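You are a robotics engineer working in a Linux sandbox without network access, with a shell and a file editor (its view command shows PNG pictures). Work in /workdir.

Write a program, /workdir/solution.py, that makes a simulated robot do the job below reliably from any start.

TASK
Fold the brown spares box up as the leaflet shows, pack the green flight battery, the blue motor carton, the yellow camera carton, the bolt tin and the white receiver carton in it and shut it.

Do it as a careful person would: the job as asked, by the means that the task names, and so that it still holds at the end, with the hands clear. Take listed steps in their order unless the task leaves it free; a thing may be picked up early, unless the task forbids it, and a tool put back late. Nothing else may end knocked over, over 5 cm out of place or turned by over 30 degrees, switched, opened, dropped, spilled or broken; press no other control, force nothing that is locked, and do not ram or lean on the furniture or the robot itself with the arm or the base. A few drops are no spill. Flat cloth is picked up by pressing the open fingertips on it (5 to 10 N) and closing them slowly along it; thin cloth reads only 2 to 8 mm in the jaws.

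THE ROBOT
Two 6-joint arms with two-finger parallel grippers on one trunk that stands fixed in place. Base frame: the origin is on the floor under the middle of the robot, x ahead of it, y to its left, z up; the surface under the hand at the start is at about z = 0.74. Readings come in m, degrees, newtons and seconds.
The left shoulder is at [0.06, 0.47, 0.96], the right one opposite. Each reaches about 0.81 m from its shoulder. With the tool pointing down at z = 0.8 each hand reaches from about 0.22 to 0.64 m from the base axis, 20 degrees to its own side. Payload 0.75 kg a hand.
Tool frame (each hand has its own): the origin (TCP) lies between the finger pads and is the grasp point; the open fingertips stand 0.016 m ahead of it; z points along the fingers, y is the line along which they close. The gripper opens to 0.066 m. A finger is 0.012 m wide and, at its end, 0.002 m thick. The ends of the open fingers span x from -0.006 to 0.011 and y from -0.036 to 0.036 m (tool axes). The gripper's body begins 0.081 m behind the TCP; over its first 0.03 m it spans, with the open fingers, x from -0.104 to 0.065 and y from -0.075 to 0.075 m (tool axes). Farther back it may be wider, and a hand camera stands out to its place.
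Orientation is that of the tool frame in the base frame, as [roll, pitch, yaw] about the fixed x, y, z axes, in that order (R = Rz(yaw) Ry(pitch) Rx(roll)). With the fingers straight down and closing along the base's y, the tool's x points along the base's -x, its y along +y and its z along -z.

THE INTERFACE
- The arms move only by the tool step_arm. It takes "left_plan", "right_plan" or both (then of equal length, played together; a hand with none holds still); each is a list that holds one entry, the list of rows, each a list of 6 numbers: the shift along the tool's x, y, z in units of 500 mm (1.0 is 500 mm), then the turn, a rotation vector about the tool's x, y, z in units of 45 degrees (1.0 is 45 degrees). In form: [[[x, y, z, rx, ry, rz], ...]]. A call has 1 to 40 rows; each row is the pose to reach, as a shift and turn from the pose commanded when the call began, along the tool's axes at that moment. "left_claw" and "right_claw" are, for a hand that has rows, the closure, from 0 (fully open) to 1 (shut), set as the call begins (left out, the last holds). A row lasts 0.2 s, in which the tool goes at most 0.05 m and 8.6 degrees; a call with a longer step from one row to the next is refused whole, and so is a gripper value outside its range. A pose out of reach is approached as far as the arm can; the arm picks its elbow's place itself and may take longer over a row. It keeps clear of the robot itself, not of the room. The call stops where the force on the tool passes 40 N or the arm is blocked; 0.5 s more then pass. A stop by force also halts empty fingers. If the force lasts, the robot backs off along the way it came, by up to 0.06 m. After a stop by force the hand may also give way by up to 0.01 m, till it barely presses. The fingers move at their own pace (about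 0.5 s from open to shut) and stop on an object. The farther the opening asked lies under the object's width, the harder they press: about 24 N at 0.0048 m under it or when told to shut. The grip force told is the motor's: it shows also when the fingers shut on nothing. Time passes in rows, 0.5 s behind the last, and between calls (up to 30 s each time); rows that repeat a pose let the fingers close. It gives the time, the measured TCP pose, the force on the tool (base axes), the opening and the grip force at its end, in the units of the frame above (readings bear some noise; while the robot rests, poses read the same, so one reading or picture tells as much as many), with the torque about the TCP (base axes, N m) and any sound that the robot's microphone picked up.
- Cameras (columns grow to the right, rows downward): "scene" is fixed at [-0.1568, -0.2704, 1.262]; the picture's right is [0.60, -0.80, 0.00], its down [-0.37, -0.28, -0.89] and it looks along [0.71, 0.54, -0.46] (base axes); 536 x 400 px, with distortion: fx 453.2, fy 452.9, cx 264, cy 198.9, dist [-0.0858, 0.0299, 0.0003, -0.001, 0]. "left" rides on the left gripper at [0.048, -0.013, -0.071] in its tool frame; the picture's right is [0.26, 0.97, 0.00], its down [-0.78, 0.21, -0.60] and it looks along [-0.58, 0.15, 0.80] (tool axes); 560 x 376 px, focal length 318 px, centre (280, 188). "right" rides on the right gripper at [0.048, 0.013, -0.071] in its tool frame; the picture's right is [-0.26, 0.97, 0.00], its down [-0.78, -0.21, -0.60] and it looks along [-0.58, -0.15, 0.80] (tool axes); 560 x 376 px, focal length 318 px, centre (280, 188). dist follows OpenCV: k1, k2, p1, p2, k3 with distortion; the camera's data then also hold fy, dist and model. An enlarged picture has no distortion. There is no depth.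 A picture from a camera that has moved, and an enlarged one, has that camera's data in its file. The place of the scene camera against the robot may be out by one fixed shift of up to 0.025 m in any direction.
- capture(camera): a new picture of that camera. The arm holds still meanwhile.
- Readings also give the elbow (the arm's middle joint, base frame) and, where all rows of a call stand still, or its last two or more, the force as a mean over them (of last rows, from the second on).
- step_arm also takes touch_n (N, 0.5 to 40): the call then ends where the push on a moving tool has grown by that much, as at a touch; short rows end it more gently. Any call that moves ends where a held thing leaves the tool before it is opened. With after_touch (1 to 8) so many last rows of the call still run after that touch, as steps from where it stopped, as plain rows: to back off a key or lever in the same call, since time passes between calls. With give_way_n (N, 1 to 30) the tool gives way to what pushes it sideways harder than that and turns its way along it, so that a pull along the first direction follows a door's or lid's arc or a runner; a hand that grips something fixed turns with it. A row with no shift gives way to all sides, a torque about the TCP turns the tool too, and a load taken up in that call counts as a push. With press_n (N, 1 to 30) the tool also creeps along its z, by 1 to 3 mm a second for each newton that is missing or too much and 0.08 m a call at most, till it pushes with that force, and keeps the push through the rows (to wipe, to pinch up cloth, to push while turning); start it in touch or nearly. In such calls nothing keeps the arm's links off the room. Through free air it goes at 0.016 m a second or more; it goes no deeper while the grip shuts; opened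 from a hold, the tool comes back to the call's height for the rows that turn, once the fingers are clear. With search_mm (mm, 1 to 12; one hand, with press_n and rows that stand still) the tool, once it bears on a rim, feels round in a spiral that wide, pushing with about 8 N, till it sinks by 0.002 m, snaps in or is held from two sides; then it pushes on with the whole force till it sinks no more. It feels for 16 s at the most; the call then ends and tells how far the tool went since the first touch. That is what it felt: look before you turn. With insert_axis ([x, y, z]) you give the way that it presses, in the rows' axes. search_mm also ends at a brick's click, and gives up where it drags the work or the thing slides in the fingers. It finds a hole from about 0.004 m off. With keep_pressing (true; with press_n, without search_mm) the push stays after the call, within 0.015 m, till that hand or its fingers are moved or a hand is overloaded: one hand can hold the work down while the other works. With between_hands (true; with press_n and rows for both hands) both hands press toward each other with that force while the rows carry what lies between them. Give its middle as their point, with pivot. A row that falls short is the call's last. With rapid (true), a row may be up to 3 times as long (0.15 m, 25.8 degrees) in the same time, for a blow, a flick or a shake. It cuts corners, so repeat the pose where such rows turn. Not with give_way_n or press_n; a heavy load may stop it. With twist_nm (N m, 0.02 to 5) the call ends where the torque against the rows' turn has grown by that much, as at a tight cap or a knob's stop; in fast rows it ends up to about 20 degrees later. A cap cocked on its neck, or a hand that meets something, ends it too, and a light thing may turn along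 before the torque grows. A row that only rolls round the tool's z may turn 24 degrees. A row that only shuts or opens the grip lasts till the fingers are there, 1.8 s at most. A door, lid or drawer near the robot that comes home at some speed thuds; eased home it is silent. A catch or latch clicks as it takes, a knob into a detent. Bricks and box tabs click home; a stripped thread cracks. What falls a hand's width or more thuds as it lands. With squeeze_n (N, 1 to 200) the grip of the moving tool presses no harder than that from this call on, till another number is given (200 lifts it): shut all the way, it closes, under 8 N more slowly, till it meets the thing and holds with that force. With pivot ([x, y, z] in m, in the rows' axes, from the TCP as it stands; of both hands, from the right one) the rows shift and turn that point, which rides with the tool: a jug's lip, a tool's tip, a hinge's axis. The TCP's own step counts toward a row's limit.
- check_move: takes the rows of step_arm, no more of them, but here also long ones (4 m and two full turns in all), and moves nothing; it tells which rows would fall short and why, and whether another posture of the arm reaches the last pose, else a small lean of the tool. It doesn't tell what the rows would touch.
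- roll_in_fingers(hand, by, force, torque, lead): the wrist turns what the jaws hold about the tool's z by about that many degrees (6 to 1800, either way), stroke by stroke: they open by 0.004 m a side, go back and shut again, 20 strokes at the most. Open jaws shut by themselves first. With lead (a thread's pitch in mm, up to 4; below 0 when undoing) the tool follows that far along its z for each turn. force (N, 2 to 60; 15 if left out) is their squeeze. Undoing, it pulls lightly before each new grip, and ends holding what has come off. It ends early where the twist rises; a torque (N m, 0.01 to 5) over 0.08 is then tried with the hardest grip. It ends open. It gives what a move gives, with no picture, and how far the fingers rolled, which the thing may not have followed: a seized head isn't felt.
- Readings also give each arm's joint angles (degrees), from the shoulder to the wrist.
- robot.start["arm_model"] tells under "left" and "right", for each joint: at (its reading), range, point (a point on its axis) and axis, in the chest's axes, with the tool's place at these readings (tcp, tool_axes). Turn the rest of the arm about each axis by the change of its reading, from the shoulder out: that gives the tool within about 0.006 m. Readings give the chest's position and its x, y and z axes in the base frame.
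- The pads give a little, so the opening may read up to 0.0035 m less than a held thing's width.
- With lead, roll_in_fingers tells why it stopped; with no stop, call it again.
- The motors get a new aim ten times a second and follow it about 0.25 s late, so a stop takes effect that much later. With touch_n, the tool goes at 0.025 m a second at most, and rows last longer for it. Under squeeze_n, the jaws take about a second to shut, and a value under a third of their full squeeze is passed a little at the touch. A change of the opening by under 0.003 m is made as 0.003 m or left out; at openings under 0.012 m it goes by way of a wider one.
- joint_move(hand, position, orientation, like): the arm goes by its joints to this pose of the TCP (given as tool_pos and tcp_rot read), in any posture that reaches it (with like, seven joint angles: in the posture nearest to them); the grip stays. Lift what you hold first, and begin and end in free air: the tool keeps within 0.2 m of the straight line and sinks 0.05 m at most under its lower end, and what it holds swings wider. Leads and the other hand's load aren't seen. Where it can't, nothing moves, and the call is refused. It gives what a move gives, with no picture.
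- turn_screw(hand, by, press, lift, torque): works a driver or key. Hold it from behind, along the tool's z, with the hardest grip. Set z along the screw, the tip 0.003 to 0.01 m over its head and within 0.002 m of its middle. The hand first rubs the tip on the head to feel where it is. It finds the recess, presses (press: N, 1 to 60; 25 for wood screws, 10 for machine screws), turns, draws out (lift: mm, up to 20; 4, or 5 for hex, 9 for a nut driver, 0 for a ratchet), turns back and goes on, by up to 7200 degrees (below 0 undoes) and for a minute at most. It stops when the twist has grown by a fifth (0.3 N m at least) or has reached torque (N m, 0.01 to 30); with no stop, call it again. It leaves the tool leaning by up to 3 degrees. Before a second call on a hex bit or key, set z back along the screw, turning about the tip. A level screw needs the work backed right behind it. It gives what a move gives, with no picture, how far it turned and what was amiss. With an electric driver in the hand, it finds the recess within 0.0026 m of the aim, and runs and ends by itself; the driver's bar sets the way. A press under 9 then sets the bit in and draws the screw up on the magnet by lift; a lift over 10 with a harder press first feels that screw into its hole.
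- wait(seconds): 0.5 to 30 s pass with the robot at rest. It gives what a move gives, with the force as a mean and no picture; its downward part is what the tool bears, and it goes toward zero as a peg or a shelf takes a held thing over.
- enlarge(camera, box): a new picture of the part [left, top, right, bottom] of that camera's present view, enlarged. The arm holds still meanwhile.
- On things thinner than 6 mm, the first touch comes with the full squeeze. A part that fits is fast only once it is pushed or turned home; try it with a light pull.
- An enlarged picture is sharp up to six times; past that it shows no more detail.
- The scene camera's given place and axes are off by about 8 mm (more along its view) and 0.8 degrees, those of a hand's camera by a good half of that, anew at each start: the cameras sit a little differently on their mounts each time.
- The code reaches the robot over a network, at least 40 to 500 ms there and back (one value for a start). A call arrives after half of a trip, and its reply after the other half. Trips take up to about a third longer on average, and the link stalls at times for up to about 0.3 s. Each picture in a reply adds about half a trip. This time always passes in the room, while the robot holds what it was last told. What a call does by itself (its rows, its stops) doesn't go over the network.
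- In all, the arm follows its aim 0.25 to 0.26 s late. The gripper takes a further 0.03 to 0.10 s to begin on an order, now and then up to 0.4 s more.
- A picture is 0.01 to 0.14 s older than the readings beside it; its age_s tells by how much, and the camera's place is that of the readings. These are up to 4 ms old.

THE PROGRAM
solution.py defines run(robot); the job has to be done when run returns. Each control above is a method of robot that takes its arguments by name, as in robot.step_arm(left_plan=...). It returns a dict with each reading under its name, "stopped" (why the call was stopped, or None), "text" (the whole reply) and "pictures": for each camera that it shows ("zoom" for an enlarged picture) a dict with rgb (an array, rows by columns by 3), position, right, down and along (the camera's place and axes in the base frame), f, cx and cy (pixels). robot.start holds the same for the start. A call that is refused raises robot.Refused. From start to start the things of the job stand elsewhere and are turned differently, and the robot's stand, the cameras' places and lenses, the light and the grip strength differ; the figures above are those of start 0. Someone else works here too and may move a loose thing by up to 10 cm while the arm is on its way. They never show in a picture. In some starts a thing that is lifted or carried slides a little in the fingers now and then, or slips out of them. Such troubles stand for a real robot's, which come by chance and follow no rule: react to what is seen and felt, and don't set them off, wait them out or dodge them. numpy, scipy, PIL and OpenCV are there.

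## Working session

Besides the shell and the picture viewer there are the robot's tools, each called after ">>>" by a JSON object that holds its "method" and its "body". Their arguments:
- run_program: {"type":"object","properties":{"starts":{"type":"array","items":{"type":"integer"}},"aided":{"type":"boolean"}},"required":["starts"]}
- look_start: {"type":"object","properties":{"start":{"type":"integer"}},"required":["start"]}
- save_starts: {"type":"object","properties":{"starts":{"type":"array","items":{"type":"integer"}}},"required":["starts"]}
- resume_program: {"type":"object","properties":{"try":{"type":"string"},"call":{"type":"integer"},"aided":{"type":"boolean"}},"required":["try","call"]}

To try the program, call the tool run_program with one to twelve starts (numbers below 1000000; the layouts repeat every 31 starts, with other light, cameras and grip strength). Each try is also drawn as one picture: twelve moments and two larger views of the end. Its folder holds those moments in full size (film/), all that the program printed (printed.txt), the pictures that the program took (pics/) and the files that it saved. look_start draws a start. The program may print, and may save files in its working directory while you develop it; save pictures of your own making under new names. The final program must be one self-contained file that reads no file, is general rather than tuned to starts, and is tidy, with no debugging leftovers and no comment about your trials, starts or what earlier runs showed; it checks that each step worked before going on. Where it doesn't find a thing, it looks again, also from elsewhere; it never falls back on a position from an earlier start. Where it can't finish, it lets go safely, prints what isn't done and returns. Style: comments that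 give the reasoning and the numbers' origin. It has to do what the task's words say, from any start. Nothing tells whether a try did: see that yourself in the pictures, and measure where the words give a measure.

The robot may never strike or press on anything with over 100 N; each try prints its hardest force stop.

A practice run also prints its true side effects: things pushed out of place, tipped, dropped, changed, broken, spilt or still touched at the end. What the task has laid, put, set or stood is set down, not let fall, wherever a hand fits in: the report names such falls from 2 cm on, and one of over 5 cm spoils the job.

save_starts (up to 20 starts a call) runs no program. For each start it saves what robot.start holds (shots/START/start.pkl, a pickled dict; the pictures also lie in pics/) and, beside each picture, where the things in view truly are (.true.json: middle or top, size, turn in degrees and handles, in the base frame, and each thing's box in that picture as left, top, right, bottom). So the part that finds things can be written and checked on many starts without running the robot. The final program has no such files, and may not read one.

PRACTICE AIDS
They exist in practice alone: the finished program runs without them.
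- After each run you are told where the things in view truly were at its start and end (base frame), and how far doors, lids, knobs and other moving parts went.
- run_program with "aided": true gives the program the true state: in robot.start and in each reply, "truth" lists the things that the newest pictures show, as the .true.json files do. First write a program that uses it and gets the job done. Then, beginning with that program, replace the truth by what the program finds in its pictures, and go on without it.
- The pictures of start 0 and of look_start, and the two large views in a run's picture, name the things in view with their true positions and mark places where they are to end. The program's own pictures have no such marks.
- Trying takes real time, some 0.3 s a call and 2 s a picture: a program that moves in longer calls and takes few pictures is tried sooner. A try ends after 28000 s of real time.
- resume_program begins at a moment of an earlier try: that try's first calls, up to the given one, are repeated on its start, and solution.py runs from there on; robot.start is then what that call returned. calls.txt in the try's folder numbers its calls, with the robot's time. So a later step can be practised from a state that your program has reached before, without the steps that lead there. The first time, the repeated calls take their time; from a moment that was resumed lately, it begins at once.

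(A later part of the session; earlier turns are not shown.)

```bash
cd /workdir && cat src/shut.py src/bench.py
```

```text
from pack import *
# ---------------------------------------------------------------- shutting

def with_lid(box, wall, lid, flap):
    return box.bent({"back wall": wall, "lid": lid, "lid flap": flap})


def lift_lid(bench):
    """No finger gets under the flat lid, so the flap is the handle with which the back wall is creased.
    The goods hold the floor down meanwhile. The lid's weight brings it back to about 25 degrees."""
    rig, arm, box = bench.rig, bench.rig.left, bench.box
    wall, lid = box.angle["back wall"], box.angle["lid"]

    def poses(flip, lean):
        def at(wall, lid, flap, reach=333):
            return holding(with_lid(box, wall, lid, flap), "lid flap", (0, reach), (0, -1), flip, lean)
        up = [at(*key) for key in ((15, 8, 78), (30, 10, 68), (45, 11, 60), (60, 12, 54), (75, 13, 50), (90, 16, 48))]
        return [at(wall, lid, 84, 385), at(wall, lid, 84), *up, at(70, 10, 56), at(50, 7, 64), at(28, 4, 74), at(28, 4, 74, 385)]

    above, held, *turn, away = bench.best(arm, [(abs(a) / 4, poses(f, a), poses(f, a)) for f in (1, -1) for a in range(-30, 31, 10)],
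                                          "take the flap", 30 * MM)[0]
    bench.travel(arm, above, 46 * MM)
    take_panel(rig, held)
    rig.move(arm, *turn, step=0.016)
    rig.grip(arm, 40 * MM, rows=2)
    rig.move(arm, away, step=0.02, rest=0)
    bench.box = with_lid(box, 25, 4, box.angle["lid flap"])


# The lid's slope, the flap's angle, how far behind and before their crease the fingertips lie, and how
# far the box has slid back by then (mm). The table holds it with about 1.4 N only, so the flap needs all
# its length as a lever. Its edge passes the front wall at a slope of 164.5, if it is bent by 91 or more.
# The jaws go on closing there: an edge that has landed on the wall is then pushed off it.
BEND_IN = ((150, 70, 40, 36, 0), (153, 80, 42, 38, 0), (156, 90, 44, 39, 1), (159, 96, 44, 39, 4), (162, 99, 42, 38, 8))
PUSH_OFF = ((164.5, 101, 39, 37, 12), (166.5, 108, 35, 34, 14), (167.5, 116, 32, 31, 15), (169.5, 114, 32, 26, 15))
SINK_IN = ((172, 106, 33, 18, 14), (175, 98, 36, 9, 13))


def on_lid(box, wall, lid, along, flap=0):
    """The outer face 'along' mm beyond the flap's crease, as a stance at the front wall counts."""
    frame = with_lid(box, wall, lid, flap).frame("lid flap" if along > 0 else "lid")
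    return apply(inv(box.crease("front wall")) @ frame, np.array([0, 315.5 + along, 0]) * MM)[::2] / MM


def sweep_keys(box):
    """The way in and the poses that bring the lid over to a slope of 149. The back wall has to stand
    before the lid is bent by 57, or the wings catch on the back ears. In new card its crease gives first,
    so the rear fingertip hooks behind the lid's corner; a lid that has been bent before is pushed near its hinge."""
    wall, lid = box.angle["back wall"], box.angle["lid"]
    if lid < 20:
        keys = []
        for a in np.linspace(min(wall, 80), 90, 6):
            roll = 12 * (90 - a) / 65
            keys.append((INNER, *on_lid(box, a, lid + 5 * (a - wall) / 65, 0) + polar(22, roll - 90), roll, 66))
        keys += [(INNER, *on_lid(box, 90, a, -19), roll, 66) for a, roll in ((20, 5), (30, 10), (40, 15), (50, 20), (57, 22))]
    else:
        keys = [(OUTER, *on_lid(box, a, b, along), 33, 66)
                for a, b, along in ((wall, lid, -151), (62, 49, -148), (72, 52, -141), (81, 55, -123), (86, 57, -93), (88, 59, -50), (88, 59, -8))
                if a >= wall]
    which, x, z, roll, width = keys[0]
    way_in = [(which, x - 22 - 90 * np.tan(np.radians(roll)) * k, z + 90 * k, roll, width) for k in (1, 0)]
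    return way_in + keys + [(INNER, *on_lid(box, 90, 59, -40), 8, 66)]


def tuck_keys(box, rows, farther=0):
    """Poses with one fingertip on the lid and one on the flap. Their push keeps the back wall at 86 degrees."""
    keys = []
    for slope, flap, behind, before, slid in rows:
        rear, front = on_lid(box, 86, slope - 86, -behind), on_lid(box, 86, slope - 86, before, flap)
        dx, dz = front - rear
        keys.append((INNER, rear[0] - slid - farther, rear[1], np.degrees(np.arctan2(dz, dx)), min(np.hypot(dx, dz), 66)))
    return keys


def close_lid(bench):
    """Sweep the lid over. Then the jaws close on its corner like a fork, which bends the flap in, and
    carry it down till the flap is behind the front wall. A fingertip pushes it home."""
    rig, box = bench.rig, bench.box
    slope = box.angle["back wall"] + box.angle["lid"]
    sweep = sweep_keys(box) if slope < 150 else []
    press = [(INNER, *on_lid(box, 90, angle, -44), 3, 66) for angle in (85, 88, 90.5)]
    st = stance(bench, "front wall", sweep[::2] + tuck_keys(box, BEND_IN + PUSH_OFF)[1::2] + press[-1:], most_lean=10)[0]

    def follow(keys, step):
        for key in keys:
            st.go(rig, key, step, width=key[4] * MM, squeeze_n=16, rest=0, loaded=True)
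            if np.linalg.norm(st.where(key[0]) - key[1:3]) > 16:
                raise Trouble("the lid has caught on something")

    def tuck(first):
        """The lid is not let go between the tries: it would spring up."""
        for farther in range(first, first + 13, 4):
            keys = tuck_keys(box, PUSH_OFF, farther)
            follow(keys, 0.003)
            if st.lag(keys[-1]) < 6:
                return follow(tuck_keys(box, SINK_IN, farther), 0.004)
        raise Trouble("the flap does not go in")

    if sweep:
        bench.travel(st.arm, st.at(*sweep[0]), OPEN)
        st.go(rig, sweep[1], 0.02)
        follow(sweep[2:], 0.01)
        follow(tuck_keys(box, BEND_IN), 0.004)
        tuck(0)
    elif slope < 168:  # the flap's edge rests on the front wall
        key, = tuck_keys(box, [(slope - 1, 70, 42, 36, 0)])
        bench.travel(st.arm, st.at(*key) @ pose(p=-Z * 0.05), OPEN)
        st.go(rig, key)
        tuck(-8)
    else:
        bench.travel(st.arm, shifted(st.at(*press[0]), Z * 0.04), OPEN)
    for key in press:
        st.go(rig, key, 0.004, width=OPEN, squeeze_n=200)
        if st.lag(key) > 4:
            break
    rig.move(st.arm, shifted(st.arm.goal, Z * 0.02), shifted(st.arm.goal, Z * 0.12), step=0.015)
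    bench.box = with_lid(box, 89, 90, 88).bent({"left lid wing": 88, "right lid wing": 88})


def shut(bench):
    """Raise the lid and close it. A lid whose flap has not caught springs up, to about 45 degrees at both creases."""
    def slope():
        states = [{"back wall": wall, "lid": lid, "lid flap": flap} for wall, lid, flap in ((0, 0, 66), (25, 0, 66), (45, 45, 66))]
        angle = bench.track((0, 60, 60), {"back wall": (0, 92), "lid": (-3, 93)}, spread=(0.55, 0.15, 0), or_else=states)
        return angle["back wall"] + angle["lid"]

    def go():
        (lift_lid if bench.box.angle["back wall"] < 14 else close_lid)(bench)

    bench.until(lambda: slope() > 176, go, "shut the lid", 7)
from goods import *
# ---------------------------------------------------------------- the work place

PARK = np.radians([5, 0, 75, 0, 95, 0])  # hand high beside the work, clear of the other arm
TRUNK = Block(pose(), (0.36, 1.2, 0.93))  # the robot keeps its hands out of this (from check_move)


def ease(arm, poses):
    """The least margin of the joints over the poses; more than 20 degrees is of no use."""
    q, least = None, 20.0
    for T in poses:
        q = arm.solve(T, q)
        if q is None:
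            return -180.0
        least = min(least, arm.margin(q))
    return least


def viewpoint(arm, eye, target, right):
    """The tool pose that puts the hand's camera at 'eye', with 'target' a little above the middle
    of its picture, where the fingers hide the least."""
    z = unit(target - eye)
    x = unit(right - z * np.dot(right, z))
    return pose(np.c_[x, np.cross(z, x), z] @ spin(0, np.radians(-8)), eye) @ inv(arm.mount)


class Bench:
    """What is known of the table, the box and the goods, and the free moves among them."""

    def __init__(self, rig):
        self.rig, self.ground = rig, Ground(0.74)
        self.box, self.goods = None, {}
        self.vacated = []  # places on the board from which goods were taken
        self.relayed = []  # the goods that the right hand has carried, once for each time
        self.doubted = None  # the thing that seemed to be gone when the hand last came for it

    def blocks(self, arm, but=None, alone=False):
        """The goods and the robot itself; 'alone', without the other hand, which can make room."""
        other = self.rig.other(arm).goal
        hand = [Block(other @ pose(p=(-0.02, 0, -0.2)), (0.17, 0.15, 0.14)), Block(other @ pose(p=(0, 0, -0.06)), (0.05, 0.1, 0.076))]
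        return [TRUNK] + [t for name, t in self.goods.items() if name != but] + ([] if alone else hand)

    def panels(self):
        spans = {name: (p.outline.min(0), p.outline.max(0)) for name, p in PANELS.items()}
        return [Block(self.box.frame(name) @ pose(p=np.r_[(low + high) / 2, 0]), np.r_[high - low, CARD])
                for name, (low, high) in spans.items()]

    def room(self, poses, blocks, width=OPEN, spared=0.0):
        """How far the hand, but for the last 'spared' m of its fingers, keeps from all things at each
        pose. What is only known as a patch on the table is taken as 6.5 cm high, and as 30 cm at
        the back, where the leaflet stands."""
        skin = hand_points(width)
        skin = skin[skin[:, 2] <= TIP[2] - spared]
        points = np.array([apply(T, skin) for T in poses])
        height = points[..., 2] - self.ground.height
        apart = np.maximum(self.ground.at(self.ground.to_tall, points), height - np.where(points[..., 0] > 0.66, 0.3, 0.065))
        over = height + 0.8 * np.maximum(skin[:, 2] + 0.01, 0)  # the tips may touch the table
        return np.min([apart, over] + [b.distance(points) for b in blocks], axis=(0, 2))

    def best(self, arm, options, what, width=OPEN):
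        """Of the options (cost, poses, way) for work on the box, the way that leaves the joints
        the most margin and the hand 8 mm of room."""
        blocks, panels, top, way = self.blocks(arm), self.panels(), -np.inf, None
        for score, poses, this in sorted(((ease(arm, p) - cost, p, w) for cost, p, w in options), key=lambda o: -o[0]):
            if score <= top:
                break
            room = min(self.room(poses, blocks, width).min(), self.room(poses, panels, width, 0.075).min())
            score -= max(8 - room / MM, 0)
            if score > top:
                top, way = score, this
        if top < -25:
            raise Trouble(f"the {arm.side} hand finds no way to {what}")
        return way, top

    def travel(self, arm, goal, width=None, carried=None):
        """A free move to a pose or to joint angles. It is straight in the joints but for the
        shoulder, which lifts the hand over what is in the way."""
        rig, blocks = self.rig, self.blocks(arm, carried) + self.panels()
        if arm.lost:
            rig.jump(arm, arm.q)
        start, end = arm.aim, arm.solve(goal) if np.ndim(goal) == 2 else goal
        if end is None:
            raise Trouble(f"the {arm.side} hand does not reach {goal[:3, 3].round(3)}")
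        t = np.linspace(0, 1, 19)
        ways = []
        for lift in np.radians(range(0, 41, 5)):
            path = start + np.outer(t, end - start) - np.outer(np.minimum(6 * np.minimum(t, 1 - t), 1) * lift, np.eye(6)[1])
            rooms = self.room([arm.true(q) for q in path], blocks)
            wanted = np.minimum(0.05 if carried else 0.035, np.minimum(rooms[0] + 0.05 * t, rooms[-1] + 0.05 * (1 - t)) - 0.003)
            ways.append((min((rooms - wanted).min(), 0) - lift * MM, path))
            if np.all(rooms > wanted):
                break
        rig.swing(arm, *max(ways, key=lambda way: way[0])[1][[3, 15, 18]], width=width)

    def is_low(self, arm):
        """True if the hand may be touching something; the open lid stands 23 cm high."""
        return arm.now[2, 3] < self.ground.height + 0.25

    def withdraw(self, arm):
        """Let go where the hand is, and leave: first back along the fingers, then up."""
        arm.press, arm.pinning, arm.aim = 0.0, False, arm.q
        back = arm.now @ pose(p=-Z * 0.02)
        self.rig.move(arm, shifted(arm.now, Z * 3 * MM), width=min(arm.width + 0.014, OPEN), squeeze_n=200)
        for rise in (0.07, 0.04, 0.01):
            if ease(arm, [back, shifted(back, Z * rise)]) > -4:
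                self.rig.move(arm, back, shifted(back, Z * rise), step=0.015)
                break

    def until(self, done, step, what, tries=3):
        """Repeat a step until the check says that it has worked."""
        for _ in range(tries):
            try:
                step()
            except Trouble as trouble:
                print(f"{what}: {trouble}")
                for arm in self.rig.arms:
                    if not arm.pinning and self.is_low(arm):
                        self.withdraw(arm)
            if done():
                return
        raise Trouble(f"could not {what}")

    def view(self, arm, target, slant=(0, 0, 0), distance=0.24):
        """A picture of this point, from above or, as 'slant' has it, from one side."""
        options = []
        for aside in [np.zeros(3)] + [rot(Z, a) @ X * r for a in range(0, 360, 45) for r in (0.25, 0.55, 0.9)]:
            for roll in range(0, 360, 30):
                T = viewpoint(arm, target + distance * unit(Z + slant + aside), target, rot(Z, roll) @ X)
                q = arm.solve(T)
                if arm.margin(q) > 3 and q[4] > 0.4:
                    options.append((np.linalg.norm((q - arm.aim) * [2, 2, 1, 1, 1, 0.7]) + 5 * np.linalg.norm(aside), T))
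        blocks = self.blocks(arm) + self.panels()
        for _, T in sorted(options, key=lambda option: option[0]):
            if self.room([T], blocks)[0] > 0.025:
                self.travel(arm, T, OPEN)
                return self.rig.look(arm)
        raise Trouble(f"the {arm.side} hand finds no view of {target.round(2)}")

    def track(self, point=(0, 0, 0), loose=None, slant=(0, 0, 0), spread=(0.22, 0.22, 0), or_else=()):
        """Look at this point of the box (mm, its axes) from two sides and bring its model up to date;
        'or_else' are other angles that it may have. Where the pictures do not bear the model out,
        look again from farther off and other sides."""
        arm, loose = self.rig.left, loose or {}

        def rating(fit):
            """Shut, the box is almost square; a large turn has to be borne out well."""
            return fit[0] - gap(fit[1].place, self.box.place)[1] / 600

        for turn, distance in ((0, 0.32), (90, 0.4), (0, 0.32), (45, 0.4), (90, 0.32), (135, 0.4), (45, 0.32)):
            target = apply(self.box.place, np.array(point) * MM)
            slants = [self.box.place[:3, :3] @ (slant + k * rot(Z, turn) @ spread) for k in (-1, 1)]
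            slants.sort(key=lambda s: -np.dot(s, arm.now[:3, 3] - target))
            shots = [self.view(arm, target, s, distance) for s in slants]
            states = [self.box.bent(angles) for angles in ({}, *or_else)]
            fits = [refit(state, shots, loose) for state in states]
            if loose and max(fits, key=rating)[0] < 0.95:  # an edge that moves along the line of sight misleads the search
                fits.append(refit(self.box, shots, loose, search=False))
            share, box = max(fits, key=rating)
            if share < 0.85:  # it may have been pushed or moved
                guesses = [Box(shifted(self.box.place, rot(Z, a) @ X * 0.02), (box if or_else else self.box).angle) for a in range(0, 360, 90)]
                guesses += [Box(self.ground.find(state, shots, 0.14, 72)[0], state.angle) for state in states]
                share, box = max([(share + 0.03, box)] + [refit(guess, shots, loose) for guess in guesses], key=rating)
            if share > 0.65:
                jump, self.box = gap(box.place, self.box.place)[0], box
                if distance < 0.35 and jump < 0.05:
                    return self.box.angle
        raise Trouble("the box is not to be seen as expected")

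    def nearer(self, point):
        """The arm that looks after this part of the table; the other one makes room."""
        arm = self.rig.right if point[1] < 0.03 else self.rig.left
        self.make_room(arm, point)
        return arm

    def make_room(self, arm, point):
        other = self.rig.other(arm)
        if abs(other.now[1, 3] - point[1]) < 0.3:
            self.travel(other, PARK)

    def alike(self, name):
        """The other things of the same paint, which might run into this one in a picture."""
        return [thing for other, thing in self.goods.items() if other != name and GOODS[other][1] == GOODS[name][1]]

    def sight(self, arm, names, point):
        """Look down at this point. If one of these things lies there, on any of its faces, note how and
        return its name. Glare can pale a paint, so a fit that leaves doubt gets a second look, from aside."""
        fits = []
        for slant in ((0, 0, 0), (-0.25, 0.2 if arm is self.rig.left else -0.2, 0)):
            shot = self.view(arm, np.r_[point[:2], self.ground.height + 0.025], slant, 0.2)
            self.ground.add(shot, self.box)
            for doubt, order in ((0, [0, 1, 2]), (0.12, [0, 2, 1]), (0.12, [1, 2, 0])):
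                for name in names:
                    size = np.array(GOODS[name][0])[order] * MM
                    share, thing = spot(without(shot, self.alike(name)), name, size, self.ground.height, point, 0.05)
                    fits.append((share - doubt, name, thing))
                share, name, thing = max(fits, key=lambda fit: fit[0])
                if share > 0.86:
                    break
            if not 0.45 < share < 0.86:
                break
        if share < 0.72:
            return None
        self.goods[name] = thing
        return name

    def scan(self, station, missing):
        """One wide picture; what looks like one of the missing things from afar gets a close look."""
        arm = self.nearer(station)
        shot = self.view(arm, np.r_[station, self.ground.height], distance=0.3)
        self.ground.add(shot, self.box)
        passed = [thing for name, thing in self.goods.items() if name not in missing]
        for name in missing * 2:
            if name in missing:
                size = np.array(GOODS[name][0]) * MM
                share, place = match(without(shot, passed), name, size, self.ground.height, station, 0.16, 3 * MM, np.radians(range(0, 180, 15)))
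                if share > 0.35:
                    found = place[0, 3] < 0.67 and self.sight(arm, [n for n in missing if GOODS[n][1] == GOODS[name][1]], place[:3, 3])
                    passed.append(self.goods[found] if found else Block(place, size + 0.01))
                    if found:
                        missing.remove(found)

    def seek(self, names):
        """Search the table for these goods, outward from where they were last seen, or else from the others."""
        def places(names):
            return [self.goods[name].place[:2, 3] for name in names if name in self.goods]

        missing = list(names)
        stations = places(missing) + [np.array([x, y]) for x in (0.37, 0.48, 0.59) for y in np.arange(-0.42, 0.55, 0.12)]
        while missing and stations:
            likely = np.mean(places(missing) or places(GOODS) or [(0.45, -0.2)], axis=0)
            stations.sort(key=lambda station: -np.linalg.norm(station - likely))
            try:
                self.scan(stations.pop(), missing)
            except Trouble as trouble:
                print(f"look for the {missing[0]}: {trouble}")
        if missing:
            raise Trouble(f"the {' and the '.join(missing)} could not be found")
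```

```bash
cd /workdir && cat exp/full.py exp/dev.py exp/off.py; ls runs/099_start58; ls -d runs/09[0239]*/ | wc -l; ls runs/09[0239]*/ck_*.pkl | sed 's/.*\///' | sort | uniq -c
```

```text
from dev import *
def play_steps(bench,first=0,last=99):
    G=globals(); f=G['close_lid']
    def g(bench):
        say('goods',*[apply(inv(true_place()),KNOWN[n]['centre'])[:2]*1000 for n in GOODS]); checkpoint('l%d'%bench.rig.robot.n,bench); CUR['high']=.4; f(bench); say(angles())
    G['close_lid']=g
    def soft(bench,f=G['soften_back']): checkpoint('sb',bench); f(bench)
    G['soften_back']=soft
    wrap(G,'roll_over',lambda r,b: say('rolled',r,angles()))
    for nm in ('raise_front','lock_front'):
        def h(bench,f=G[nm],nm=nm): checkpoint(nm[:1]+'f%d'%bench.rig.robot.n,bench); f(bench)
        G[nm]=h
    try:
        for i,(what,step) in list(enumerate(STEPS))[first:last]:
            step(bench); say(angles()); checkpoint(str(i+1),bench)
            if i==0: save_map(bench)
        say('DONE')
    except Trouble as t: say('GAVE UP',t)
    leave(bench); bench.rig.call('wait',seconds=10); bench.box and snap(bench.rig,'end',bench.box.place[:3,3]+[0,0,.04]); say(angles())
@guarded
def run(robot): play_steps(begin(robot))
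from main import *
import os, pickle, sys, time, traceback
np.set_printoptions(precision=1,suppress=True,linewidth=200)
LOG=open('log.txt','w'); DET=open('detail.txt','w')
_print=print
def say(*a): _print(*a,file=LOG,flush=True); det(*a)
def det(*a): _print(*a,file=DET,flush=True)
KNOWN={}; CUR={}
class Spy:
    def __init__(s,robot,n=0): s.r=robot; s.n=n; s.start=robot.start; s.Refused=robot.Refused; s.t=0; s.note(robot.start); CUR['spy']=s
    def note(s,r):
        s.last=r; s.t=r.get('time',s.t)
        if r.get('truth'): s.truth={t['name'].replace('brown spares box','').strip():t for t in r['truth']}; KNOWN.update(s.truth)
    def __getattr__(s,name):
        def f(**k):
            s.n+=1; r=getattr(s.r,name)(**k); s.note(r)
            if r.get('stopped'): (det if 'left the tool' in r['stopped'] else say)('   STOP',s.n,r['stopped'][:90])
            for l in r['text'].split('\n'):
                if any(w in l for w in ('sound','click','thud','heard','short','slid')): say('   TXT',s.n,l[:160])
            if name=='step_arm' and 'bench' in CUR and 'corr' in CUR and CUR['bench'].box is not None: step_note(s,r,k)
            return r
        return f
def angles(T=None): return ' '.join(f"{short(n)}={t['now']:.0f}" for n,t in sorted((T or CUR['spy'].truth).items()) if 'now' in t and abs(t['now'])>1.5)
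def step_note(s,r,k):
    b=CUR['bench']; side='left' if 'left_plan' in k else 'right'; a=getattr(b.rig,side); a.read(r); B=CUR['corr']@true_place(); t=KNOWN['']
    T=inv(B)@a.now
    if T[2,3]<CUR.get("high",.12): det(f"    {s.n} {s.t:.0f}s {side[0]} {sys._getframe(4).f_code.co_name}<{sys._getframe(5).f_code.co_name} tips {apply(T,finger(1,a.width))*1000} {apply(T,finger(-1,a.width))*1000} w={a.width*1000:.1f} g={r[side+'_grip_force']:.0f} F={(B[:3,:3].T@a.force).round()} | {angles()} @{t['centre'][0]*1000:.0f},{t['centre'][1]*1000:.0f},{t['centre'][2]*1000-740:.0f},{t['yaw']:.0f}")
def checkpoint(name,bench):
    spy=bench.rig.robot; bench.rig.robot=None
    import __main__
    for c in (Bench,Rig,Arm,Chain,Ground,Box,Block): c.__module__='__main__'; setattr(__main__,c.__name__,c)
    pickle.dump(dict(n=spy.n,bench=bench,known=KNOWN,corr=CUR.get('corr')),open(f'ck_{name}.pkl','wb')); bench.rig.robot=spy; say(f'CK {name} {spy.n} {spy.t:.0f}s')
def restore(robot,path):
    import __main__
    for c in (Bench,Rig,Arm,Chain,Ground,Box,Block): setattr(__main__,c.__name__,c)
    Arm.stand=np.eye(4); Bench.relayed=[]; Bench.doubted=None; d=pickle.load(open(path,'rb')); KNOWN.update(d['known']); CUR['corr']=d['corr']; CUR['bench']=b=d['bench']; b.box=Box(b.box.place,b.box.angle); b.rig.robot=Spy(robot,d['n']); b.rig.robot.truth=KNOWN; return b
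def true_place(): b=KNOWN['']; return on_table(*b['centre'][:2],np.radians(b['yaw']),0.74)
def snap(rig,name,P,w=70):
    c=CUR.get('scene') or rig.look(); CUR['scene']=c; u=pixels(c,apply(inv(camera_pose(c)),P)); H,W=400,536
    x=int(np.clip(u[0]-w,0,W-2*w)); y=int(np.clip(u[1]-w*.75,0,H-1.5*w))
    z=rig.call('enlarge',camera='scene',box=[x,y,x+2*w,y+int(1.5*w)])['pictures']['zoom']
    cv2.imwrite(f's_{rig.robot.n:03d}_{name}.png',z['rgb'][:,:,::-1])
def short(n): return ''.join(w[0] for w in n.split()).upper()
def save_map(bench,name='map.png'):
    g=bench.ground; im=np.zeros(g.SHAPE+(3,),np.uint8); im[...,1]=np.clip(g.to_things*2500,0,200)*(g.to_things>0)+50*(g.to_things>0); im[...,2]=200*(g.to_tall<0); im[...,0]=255*g.board
    for s in bench.box.slabs():
        c=np.int32((s[:,1::-1]-g.LOW[::-1])/g.CELL); cv2.polylines(im,[cv2.convexHull(c)],True,(255,255,255))
    cv2.imwrite(name,im[::-1,::-1])
def wrap(owner,name,after):
    f=owner[name] if isinstance(owner,dict) else getattr(owner,name)
    def g(*a,**k):
        r=f(*a,**k); after(r,*a,**k); return r
    owner.__setitem__(name,g) if isinstance(owner,dict) else setattr(owner,name,g)
def _refit(r,box,shots,loose,**k):
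    share,b=r; s=CUR['spy']; D=inv(CUR['corr']@true_place())@b.place
    f=f'rf_{s.n:04d}.pkl'
    if not os.path.exists(f): pickle.dump(dict(shots=[dict(cam={k:shot[k] for k in ('f','cx','cy')},png=cv2.imencode('.png',shot['rgb'][:,:,::-1])[1].tobytes(),pose=shot['pose'],open=np.packbits(shot['open'])) for shot in shots],place=box.place,angle=box.angle,loose=loose,true=CUR['corr']@true_place(),ang={n:t['now'] for n,t in KNOWN.items() if 'now' in t}),open(f,'wb'))
    CUR.setdefault('shares',[]).append(share)
def _track(r,bench,point=None,loose=None,*a,**k):
    b=bench.box; s=CUR['spy']; D=inv(CUR['corr']@true_place())@b.place; share=CUR.pop('shares'); loose=loose or {}
    say(f"  {s.n} {s.t:.0f}s fit {max(share[-6:]):.2f}{'*%d'%len(share) if len(share)>1 else ''} e {D[0,3]*1000:.0f},{D[1,3]*1000:.0f},{np.degrees(heading_of(D)):.1f} @{b.place[0,3]*1000:.0f},{b.place[1,3]*1000:.0f},{np.degrees(heading_of(b.place))%360:.0f}",*[f"{short(n)} {b.angle[n]:.0f}/{KNOWN.get(n,{}).get('now',-99):.0f}"+('' if n in s.truth else '?') for n in loose])
def _spot(r,shot,name,*a):
    share,b=r; t=KNOWN.get(name); s=CUR['spy']; e=''
    if b is not None and t and 'corr' in CUR: e=f"e {(b.place[:3,3]-apply(CUR['corr'],[*t['centre'][:2],t['foot_top_z'][0]]))*1000} {(np.degrees(heading_of(b.place))-t['yaw']+45)%90-45:.0f} @{np.multiply(t['centre'],1000).round()}"
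    (say if share>.5 else det)(f"  {s.n} {s.t:.0f}s spot {name.split()[0]} {share:.2f} {e}")
def _calibrate(r,*a): CUR['corr']=r[0]@inv(true_place()); say('cal',round(r[1],2),(r[0]-true_place())[:3,3]*1000)
def hook():
    G=globals(); wrap(G,'refit',_refit); wrap(G,'spot',_spot); wrap(Bench,'track',_track); wrap(G,'calibrate',_calibrate)
    wrap(Bench,'best',lambda r,b,arm,o,what,*a: (say if r[1]<3 else det)('  best',what,round(r[1]),*((r[0].flip,r[0].lean,r[0].along) if isinstance(r[0],Stance) else ())))
    G['print']=lambda *a,**k: _print(*a,**k) if k else say('  PRINT',*[str(x)[:110] for x in a])
    def _carry(r,bench,name):
        t=KNOWN[name]; p=apply(inv(true_place()),t['centre'])*1000; say(f"  {CUR['spy'].n} {CUR['spy'].t:.0f}s carried {name.split()[1]} {r} in box {p.round()} yaw {(t['yaw']-KNOWN['']['yaw']+45)%90-45:.0f}")
    wrap(G,'carry',_carry)
    wrap(G,'match',lambda r,shot,name,size,foot,around,*a: sys._getframe(2).f_code.co_name=='pick_up' and say(f"   hover {r[0]:.2f} {(r[1][:2,3]-around[:2])*1000}"))
    wrap(Bench,'withdraw',lambda r,b,arm: say('  WITHDRAW',arm.side,repr(sys.exc_info()[1])))
def stepwise(rig):
    """every pose of a move in a call of its own"""
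    f=Rig.move
    def g(self,arm,*poses,**k):
        for i,T in enumerate(poses): f(self,arm,T,**(k if i==len(poses)-1 else k|{'rest':0}))
    Rig.move=g; CUR['high']=.4
def begin(robot):
    hook(); CUR['bench']=b=Bench(Rig(Spy(robot))); return b
def guarded(f):
    def run(robot):
        try: f(robot)
        except Exception: say('FAILED',traceback.format_exc()[-700:])
    return run
def resume(robot,*paths):
    """the checkpoint among these whose arms stand where the robot's do"""
    import __main__,glob
    for c in (Bench,Rig,Arm,Chain,Ground,Box,Block): setattr(__main__,c.__name__,c)
    def far(p):
        d=pickle.load(open(p,'rb')); return sum(np.linalg.norm(a.reading[:3,3]-robot.start[a.side+'_tool_pos']) for a in d['bench'].rig.arms)
    p=min((f for q in paths for f in glob.glob('/workdir/runs/'+q)),key=far); say('resume',p[14:],round(far(p)*1000,1)); b=restore(robot,p); hook(); return b
# offline helpers
import sys,json,pickle,glob
sys.path[:0]=['/workdir/src']
from survey import *
np.set_printoptions(precision=2,suppress=True,linewidth=200)
def load_shot(png):
    s=json.load(open(png.replace('.png','.json'))); s['rgb']=cv2.imread(png)[:,:,::-1].copy(); return s
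def posed(arm,s):
    s['q']=arm.chain.inverse(camera_pose(s)@inv(arm.told_mount)); s['pose']=arm.true(s['q'])@arm.mount
    points=hand_points(OPEN); s['open']=np.ones(s['rgb'].shape[:2],np.uint8)
    s['open']-=cv2.dilate(painted(s,[apply(arm.true(s['q']),points[(k*points[:,1]>0)&(points[:,2]>-.06)]) for k in (-1,1)]),np.ones((13,13))); return s
def truth(n):
    T={}
    for f in glob.glob(f'/workdir/shots/{n}/pics/*.true.json'):
        d=json.load(open(f)); d=d['things'] if isinstance(d,dict) else d
        for t in d: T[t['name']]=t
    return T
def start(n): return pickle.load(open(f'/workdir/shots/{n}/start.pkl','rb'))
def place(n): b=truth(n)['brown spares box']; return on_table(*b['centre'][:2],np.radians(b['yaw']),.74)
def load_ck(path):
    import __main__
    for c in (Bench,Rig,Arm,Chain,Ground,Box,Block): setattr(__main__,c.__name__,c)
    Arm.stand=np.eye(4); Bench.relayed=[]; Bench.doubted=None; return pickle.load(open(path,'rb'))
calls.txt
ck_1.pkl
ck_2.pkl
ck_3.pkl
ck_4.pkl
ck_5.pkl
ck_6.pkl
ck_7.pkl
ck_l780.pkl
ck_lf300.pkl
ck_rf300.pkl
ck_sb.pkl
detail.txt
film
film.png
log.txt
map.png
pics
printed.txt
rf_0051.pkl
rf_0073.pkl
rf_0088.pkl
rf_0108.pkl
rf_0123.pkl
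rf_0133.pkl
rf_0137.pkl
rf_0159.pkl
rf_0174.pkl
rf_0194.pkl
rf_0209.pkl
rf_0218.pkl
rf_0229.pkl
rf_0233.pkl
rf_0244.pkl
rf_0248.pkl
rf_0270.pkl
rf_0285.pkl
rf_0300.pkl
rf_0319.pkl
rf_0343.pkl
rf_0347.pkl
rf_0354.pkl
rf_0358.pkl
rf_0365.pkl
rf_0377.pkl
rf_0381.pkl
rf_0403.pkl
rf_0419.pkl
rf_0437.pkl
rf_0451.pkl
rf_0455.pkl
rf_0477.pkl
rf_0493.pkl
rf_0510.pkl
rf_0524.pkl
rf_0528.pkl
rf_0550.pkl
rf_0566.pkl
rf_0583.pkl
rf_0593.pkl
rf_0613.pkl
rf_0651.pkl
rf_0692.pkl
rf_0729.pkl
rf_0767.pkl
rf_0780.pkl
rf_0813.pkl
s_818_end.png
solution.py
46
     42 ck_1.pkl
     40 ck_2.pkl
     38 ck_3.pkl
     37 ck_4.pkl
     37 ck_5.pkl
     34 ck_6.pkl
     28 ck_7.pkl
      1 ck_l780.pkl
      1 ck_l817.pkl
      1 ck_l821.pkl
      1 ck_l827.pkl
      1 ck_l831.pkl
      1 ck_l833.pkl
      1 ck_l835.pkl
      1 ck_l838.pkl
      3 ck_l840.pkl
      1 ck_l842.pkl
      1 ck_l846.pkl
      1 ck_l849.pkl
      1 ck_l851.pkl
      1 ck_l852.pkl
      1 ck_l853.pkl
      1 ck_l854.pkl
      2 ck_l857.pkl
      2 ck_l858.pkl
      1 ck_l859.pkl
      1 ck_l860.pkl
      2 ck_l865.pkl
      1 ck_l870.pkl
      1 ck_l872.pkl
      1 ck_l873.pkl
      1 ck_l878.pkl
      1 ck_l880.pkl
      1 ck_l883.pkl
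      1 ck_l888.pkl
      1 ck_l890.pkl
      2 ck_l892.pkl
      1 ck_l895.pkl
      1 ck_l896.pkl
      1 ck_l902.pkl
      1 ck_l904.pkl
      2 ck_l905.pkl
      1 ck_l909.pkl
      1 ck_l918.pkl
      1 ck_l920.pkl
      1 ck_l922.pkl
      2 ck_l931.pkl
      1 ck_l932.pkl
      1 ck_l935.pkl
      1 ck_l936.pkl
      1 ck_l940.pkl
      1 ck_l944.pkl
      1 ck_l947.pkl
      1 ck_l948.pkl
      1 ck_l952.pkl
      1 ck_l960.pkl
      1 ck_l968.pkl
      1 ck_lf300.pkl
      2 ck_lf302.pkl
      1 ck_lf307.pkl
      1 ck_lf313.pkl
      1 ck_lf314.pkl
      1 ck_lf315.pkl
      2 ck_lf316.pkl
      1 ck_lf317.pkl
      2 ck_lf318.pkl
      2 ck_lf321.pkl
      1 ck_lf322.pkl
      1 ck_lf323.pkl
      1 ck_lf324.pkl
      1 ck_lf325.pkl
      1 ck_lf327.pkl
      1 ck_lf328.pkl
      1 ck_lf329.pkl
      1 ck_lf330.pkl
      1 ck_lf332.pkl
      2 ck_lf333.pkl
      1 ck_lf334.pkl
      2 ck_lf336.pkl
      1 ck_lf338.pkl
      1 ck_lf339.pkl
      1 ck_lf346.pkl
      1 ck_lf348.pkl
      1 ck_lf349.pkl
      2 ck_lf350.pkl
      1 ck_lf352.pkl
      2 ck_lf357.pkl
      1 ck_lf374.pkl
      1 ck_lf382.pkl
      1 ck_rf300.pkl
      2 ck_rf302.pkl
      1 ck_rf307.pkl
      1 ck_rf313.pkl
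      1 ck_rf314.pkl
      1 ck_rf315.pkl
      2 ck_rf316.pkl
      1 ck_rf317.pkl
      2 ck_rf318.pkl
      2 ck_rf321.pkl
      1 ck_rf322.pkl
      1 ck_rf323.pkl
      1 ck_rf324.pkl
      1 ck_rf325.pkl
      1 ck_rf327.pkl
      1 ck_rf328.pkl
      1 ck_rf329.pkl
      1 ck_rf330.pkl
      1 ck_rf332.pkl
      2 ck_rf333.pkl
      1 ck_rf334.pkl
      2 ck_rf336.pkl
      1 ck_rf338.pkl
      1 ck_rf339.pkl
      1 ck_rf346.pkl
      1 ck_rf348.pkl
      1 ck_rf349.pkl
      2 ck_rf350.pkl
      1 ck_rf352.pkl
      2 ck_rf357.pkl
      1 ck_rf374.pkl
      1 ck_rf382.pkl
     22 ck_sb.pkl
```

```bash
cd /workdir && cat src/box.py; for s in 66 90; do echo == $s; grep -n -B2 -A3 "left the tool" runs/100_start$s/calls.txt | cut -c1-220 | tail -24; done; head -3 runs/100_start90/calls.txt | cut -c1-300
```

```text
from see import *
# ---------------------------------------------------------------- the box

def mirrored(half):
    return list(half) + [(-x, y) for x, y in half[::-1]]


def panel_table():
    """name: (parent, a point of the crease, the way the flat panel leaves it, outline), in mm on
    the flat blank, from a rectified picture of it. The origin is the middle of the floor, on the
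    table; y runs toward the lid."""
    table = {
        "floor": (None, (0, 0), (0, 1), mirrored([(96.5, -91.5), (96.5, 91.5)])),
        "front wall": ("floor", (0, -91.5), (0, -1), mirrored([(98.3, -142.6), (98.3, -91.5)])),
        "wall top": ("front wall", (0, -142.6), (0, -1), mirrored([(94.3, -148.9), (94.3, -142.6)])),
        "inner wall": ("wall top", (0, -148.9), (0, -1),
                       mirrored([(36, -200), (38, -203), (69, -203), (71, -200), (90.8, -200), (94, -148.9)])),
        "back wall": ("floor", (0, 91.5), (0, 1), mirrored([(96.5, 91.5), (96.5, 142.5)])),
        "lid": ("back wall", (0, 142.5), (0, 1), mirrored([(92.7, 142.5), (92.7, 315.5)])),
        "lid flap": ("lid", (0, 315.5), (0, 1), mirrored([(87, 315.5), (76, 359.6)])),
    }
    ear = [(100.3, 88), (146, 88), (146, 128), (136.5, 148), (100.3, 148)]
    wing = [(92, 149.6), (101, 151.3), (109.5, 157), (118, 167.5), (127, 182), (135, 197.5), (135, 293), (92, 309.6)]
    for name, s in (("right", 1), ("left", -1)):
        def placed(outline, t=1):
            return [(s * x, t * y) for x, y in outline][::s * t]
        table[name + " side"] = ("floor", (s * 96.5, 0), (s, 0), placed([(96.5, -89.2), (148, -89.2), (148, 89.2), (96.5, 89.2)]))
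        table[name + " front ear"] = (name + " side", (s * 123, -88), (0, -1), placed(ear, -1))
        table[name + " back ear"] = (name + " side", (s * 123, 88), (0, 1), placed(ear))
        table[name + " lid wing"] = ("lid", (s * 92, 245), (s, 0), placed(wing))
    return table


class Panel:
    def __init__(self, parent, point, outward, outline):
        self.parent, self.outline = parent, np.array(outline) * MM
        x = np.r_[outward, 0.0]
        # The crease's frame: x leaves it along the flat panel, z is up. Card bends at its middle.
        self.crease = pose(np.c_[x, np.cross(Z, x), Z], np.r_[np.array(point) * MM, CARD / 2])
        self.uncrease = inv(self.crease)
        self.rim, self.along = rim_points(self.outline)
        skin = np.vstack([np.pad(self.outline, ((0, 0), (0, 1))), self.rim[::4]])
        self.skin = np.vstack([skin, skin + Z * CARD])

    def folded(self, angle):
        return self.crease @ pose(spin(1, -np.radians(angle))) @ self.uncrease


PANELS = {name: Panel(*row) for name, row in panel_table().items()}


class Box:
    """Where the box is and how far each crease is bent."""

    def __init__(self, place, angles=None):
        self.place = place
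        self.angle = dict.fromkeys(PANELS, 0.0) | (angles or {})
        self.frames = {"floor": place}

    def bent(self, angles):
        return Box(self.place, self.angle | angles)

    def frame(self, name):
        """Takes points of the flat blank to where they are on this panel."""
        if name not in self.frames:
            self.frames[name] = self.frame(PANELS[name].parent) @ PANELS[name].folded(self.angle[name])
        return self.frames[name]

    def crease(self, name):
        return self.frame(PANELS[name].parent) @ PANELS[name].crease

    def slabs(self):
        """For each panel, points all round it."""
        return [apply(self.frame(name), panel.skin) for name, panel in PANELS.items()]
== 66
== 90
1 1.6 s joint_move
2 3.4 s joint_move
3 3.7 s capture
```

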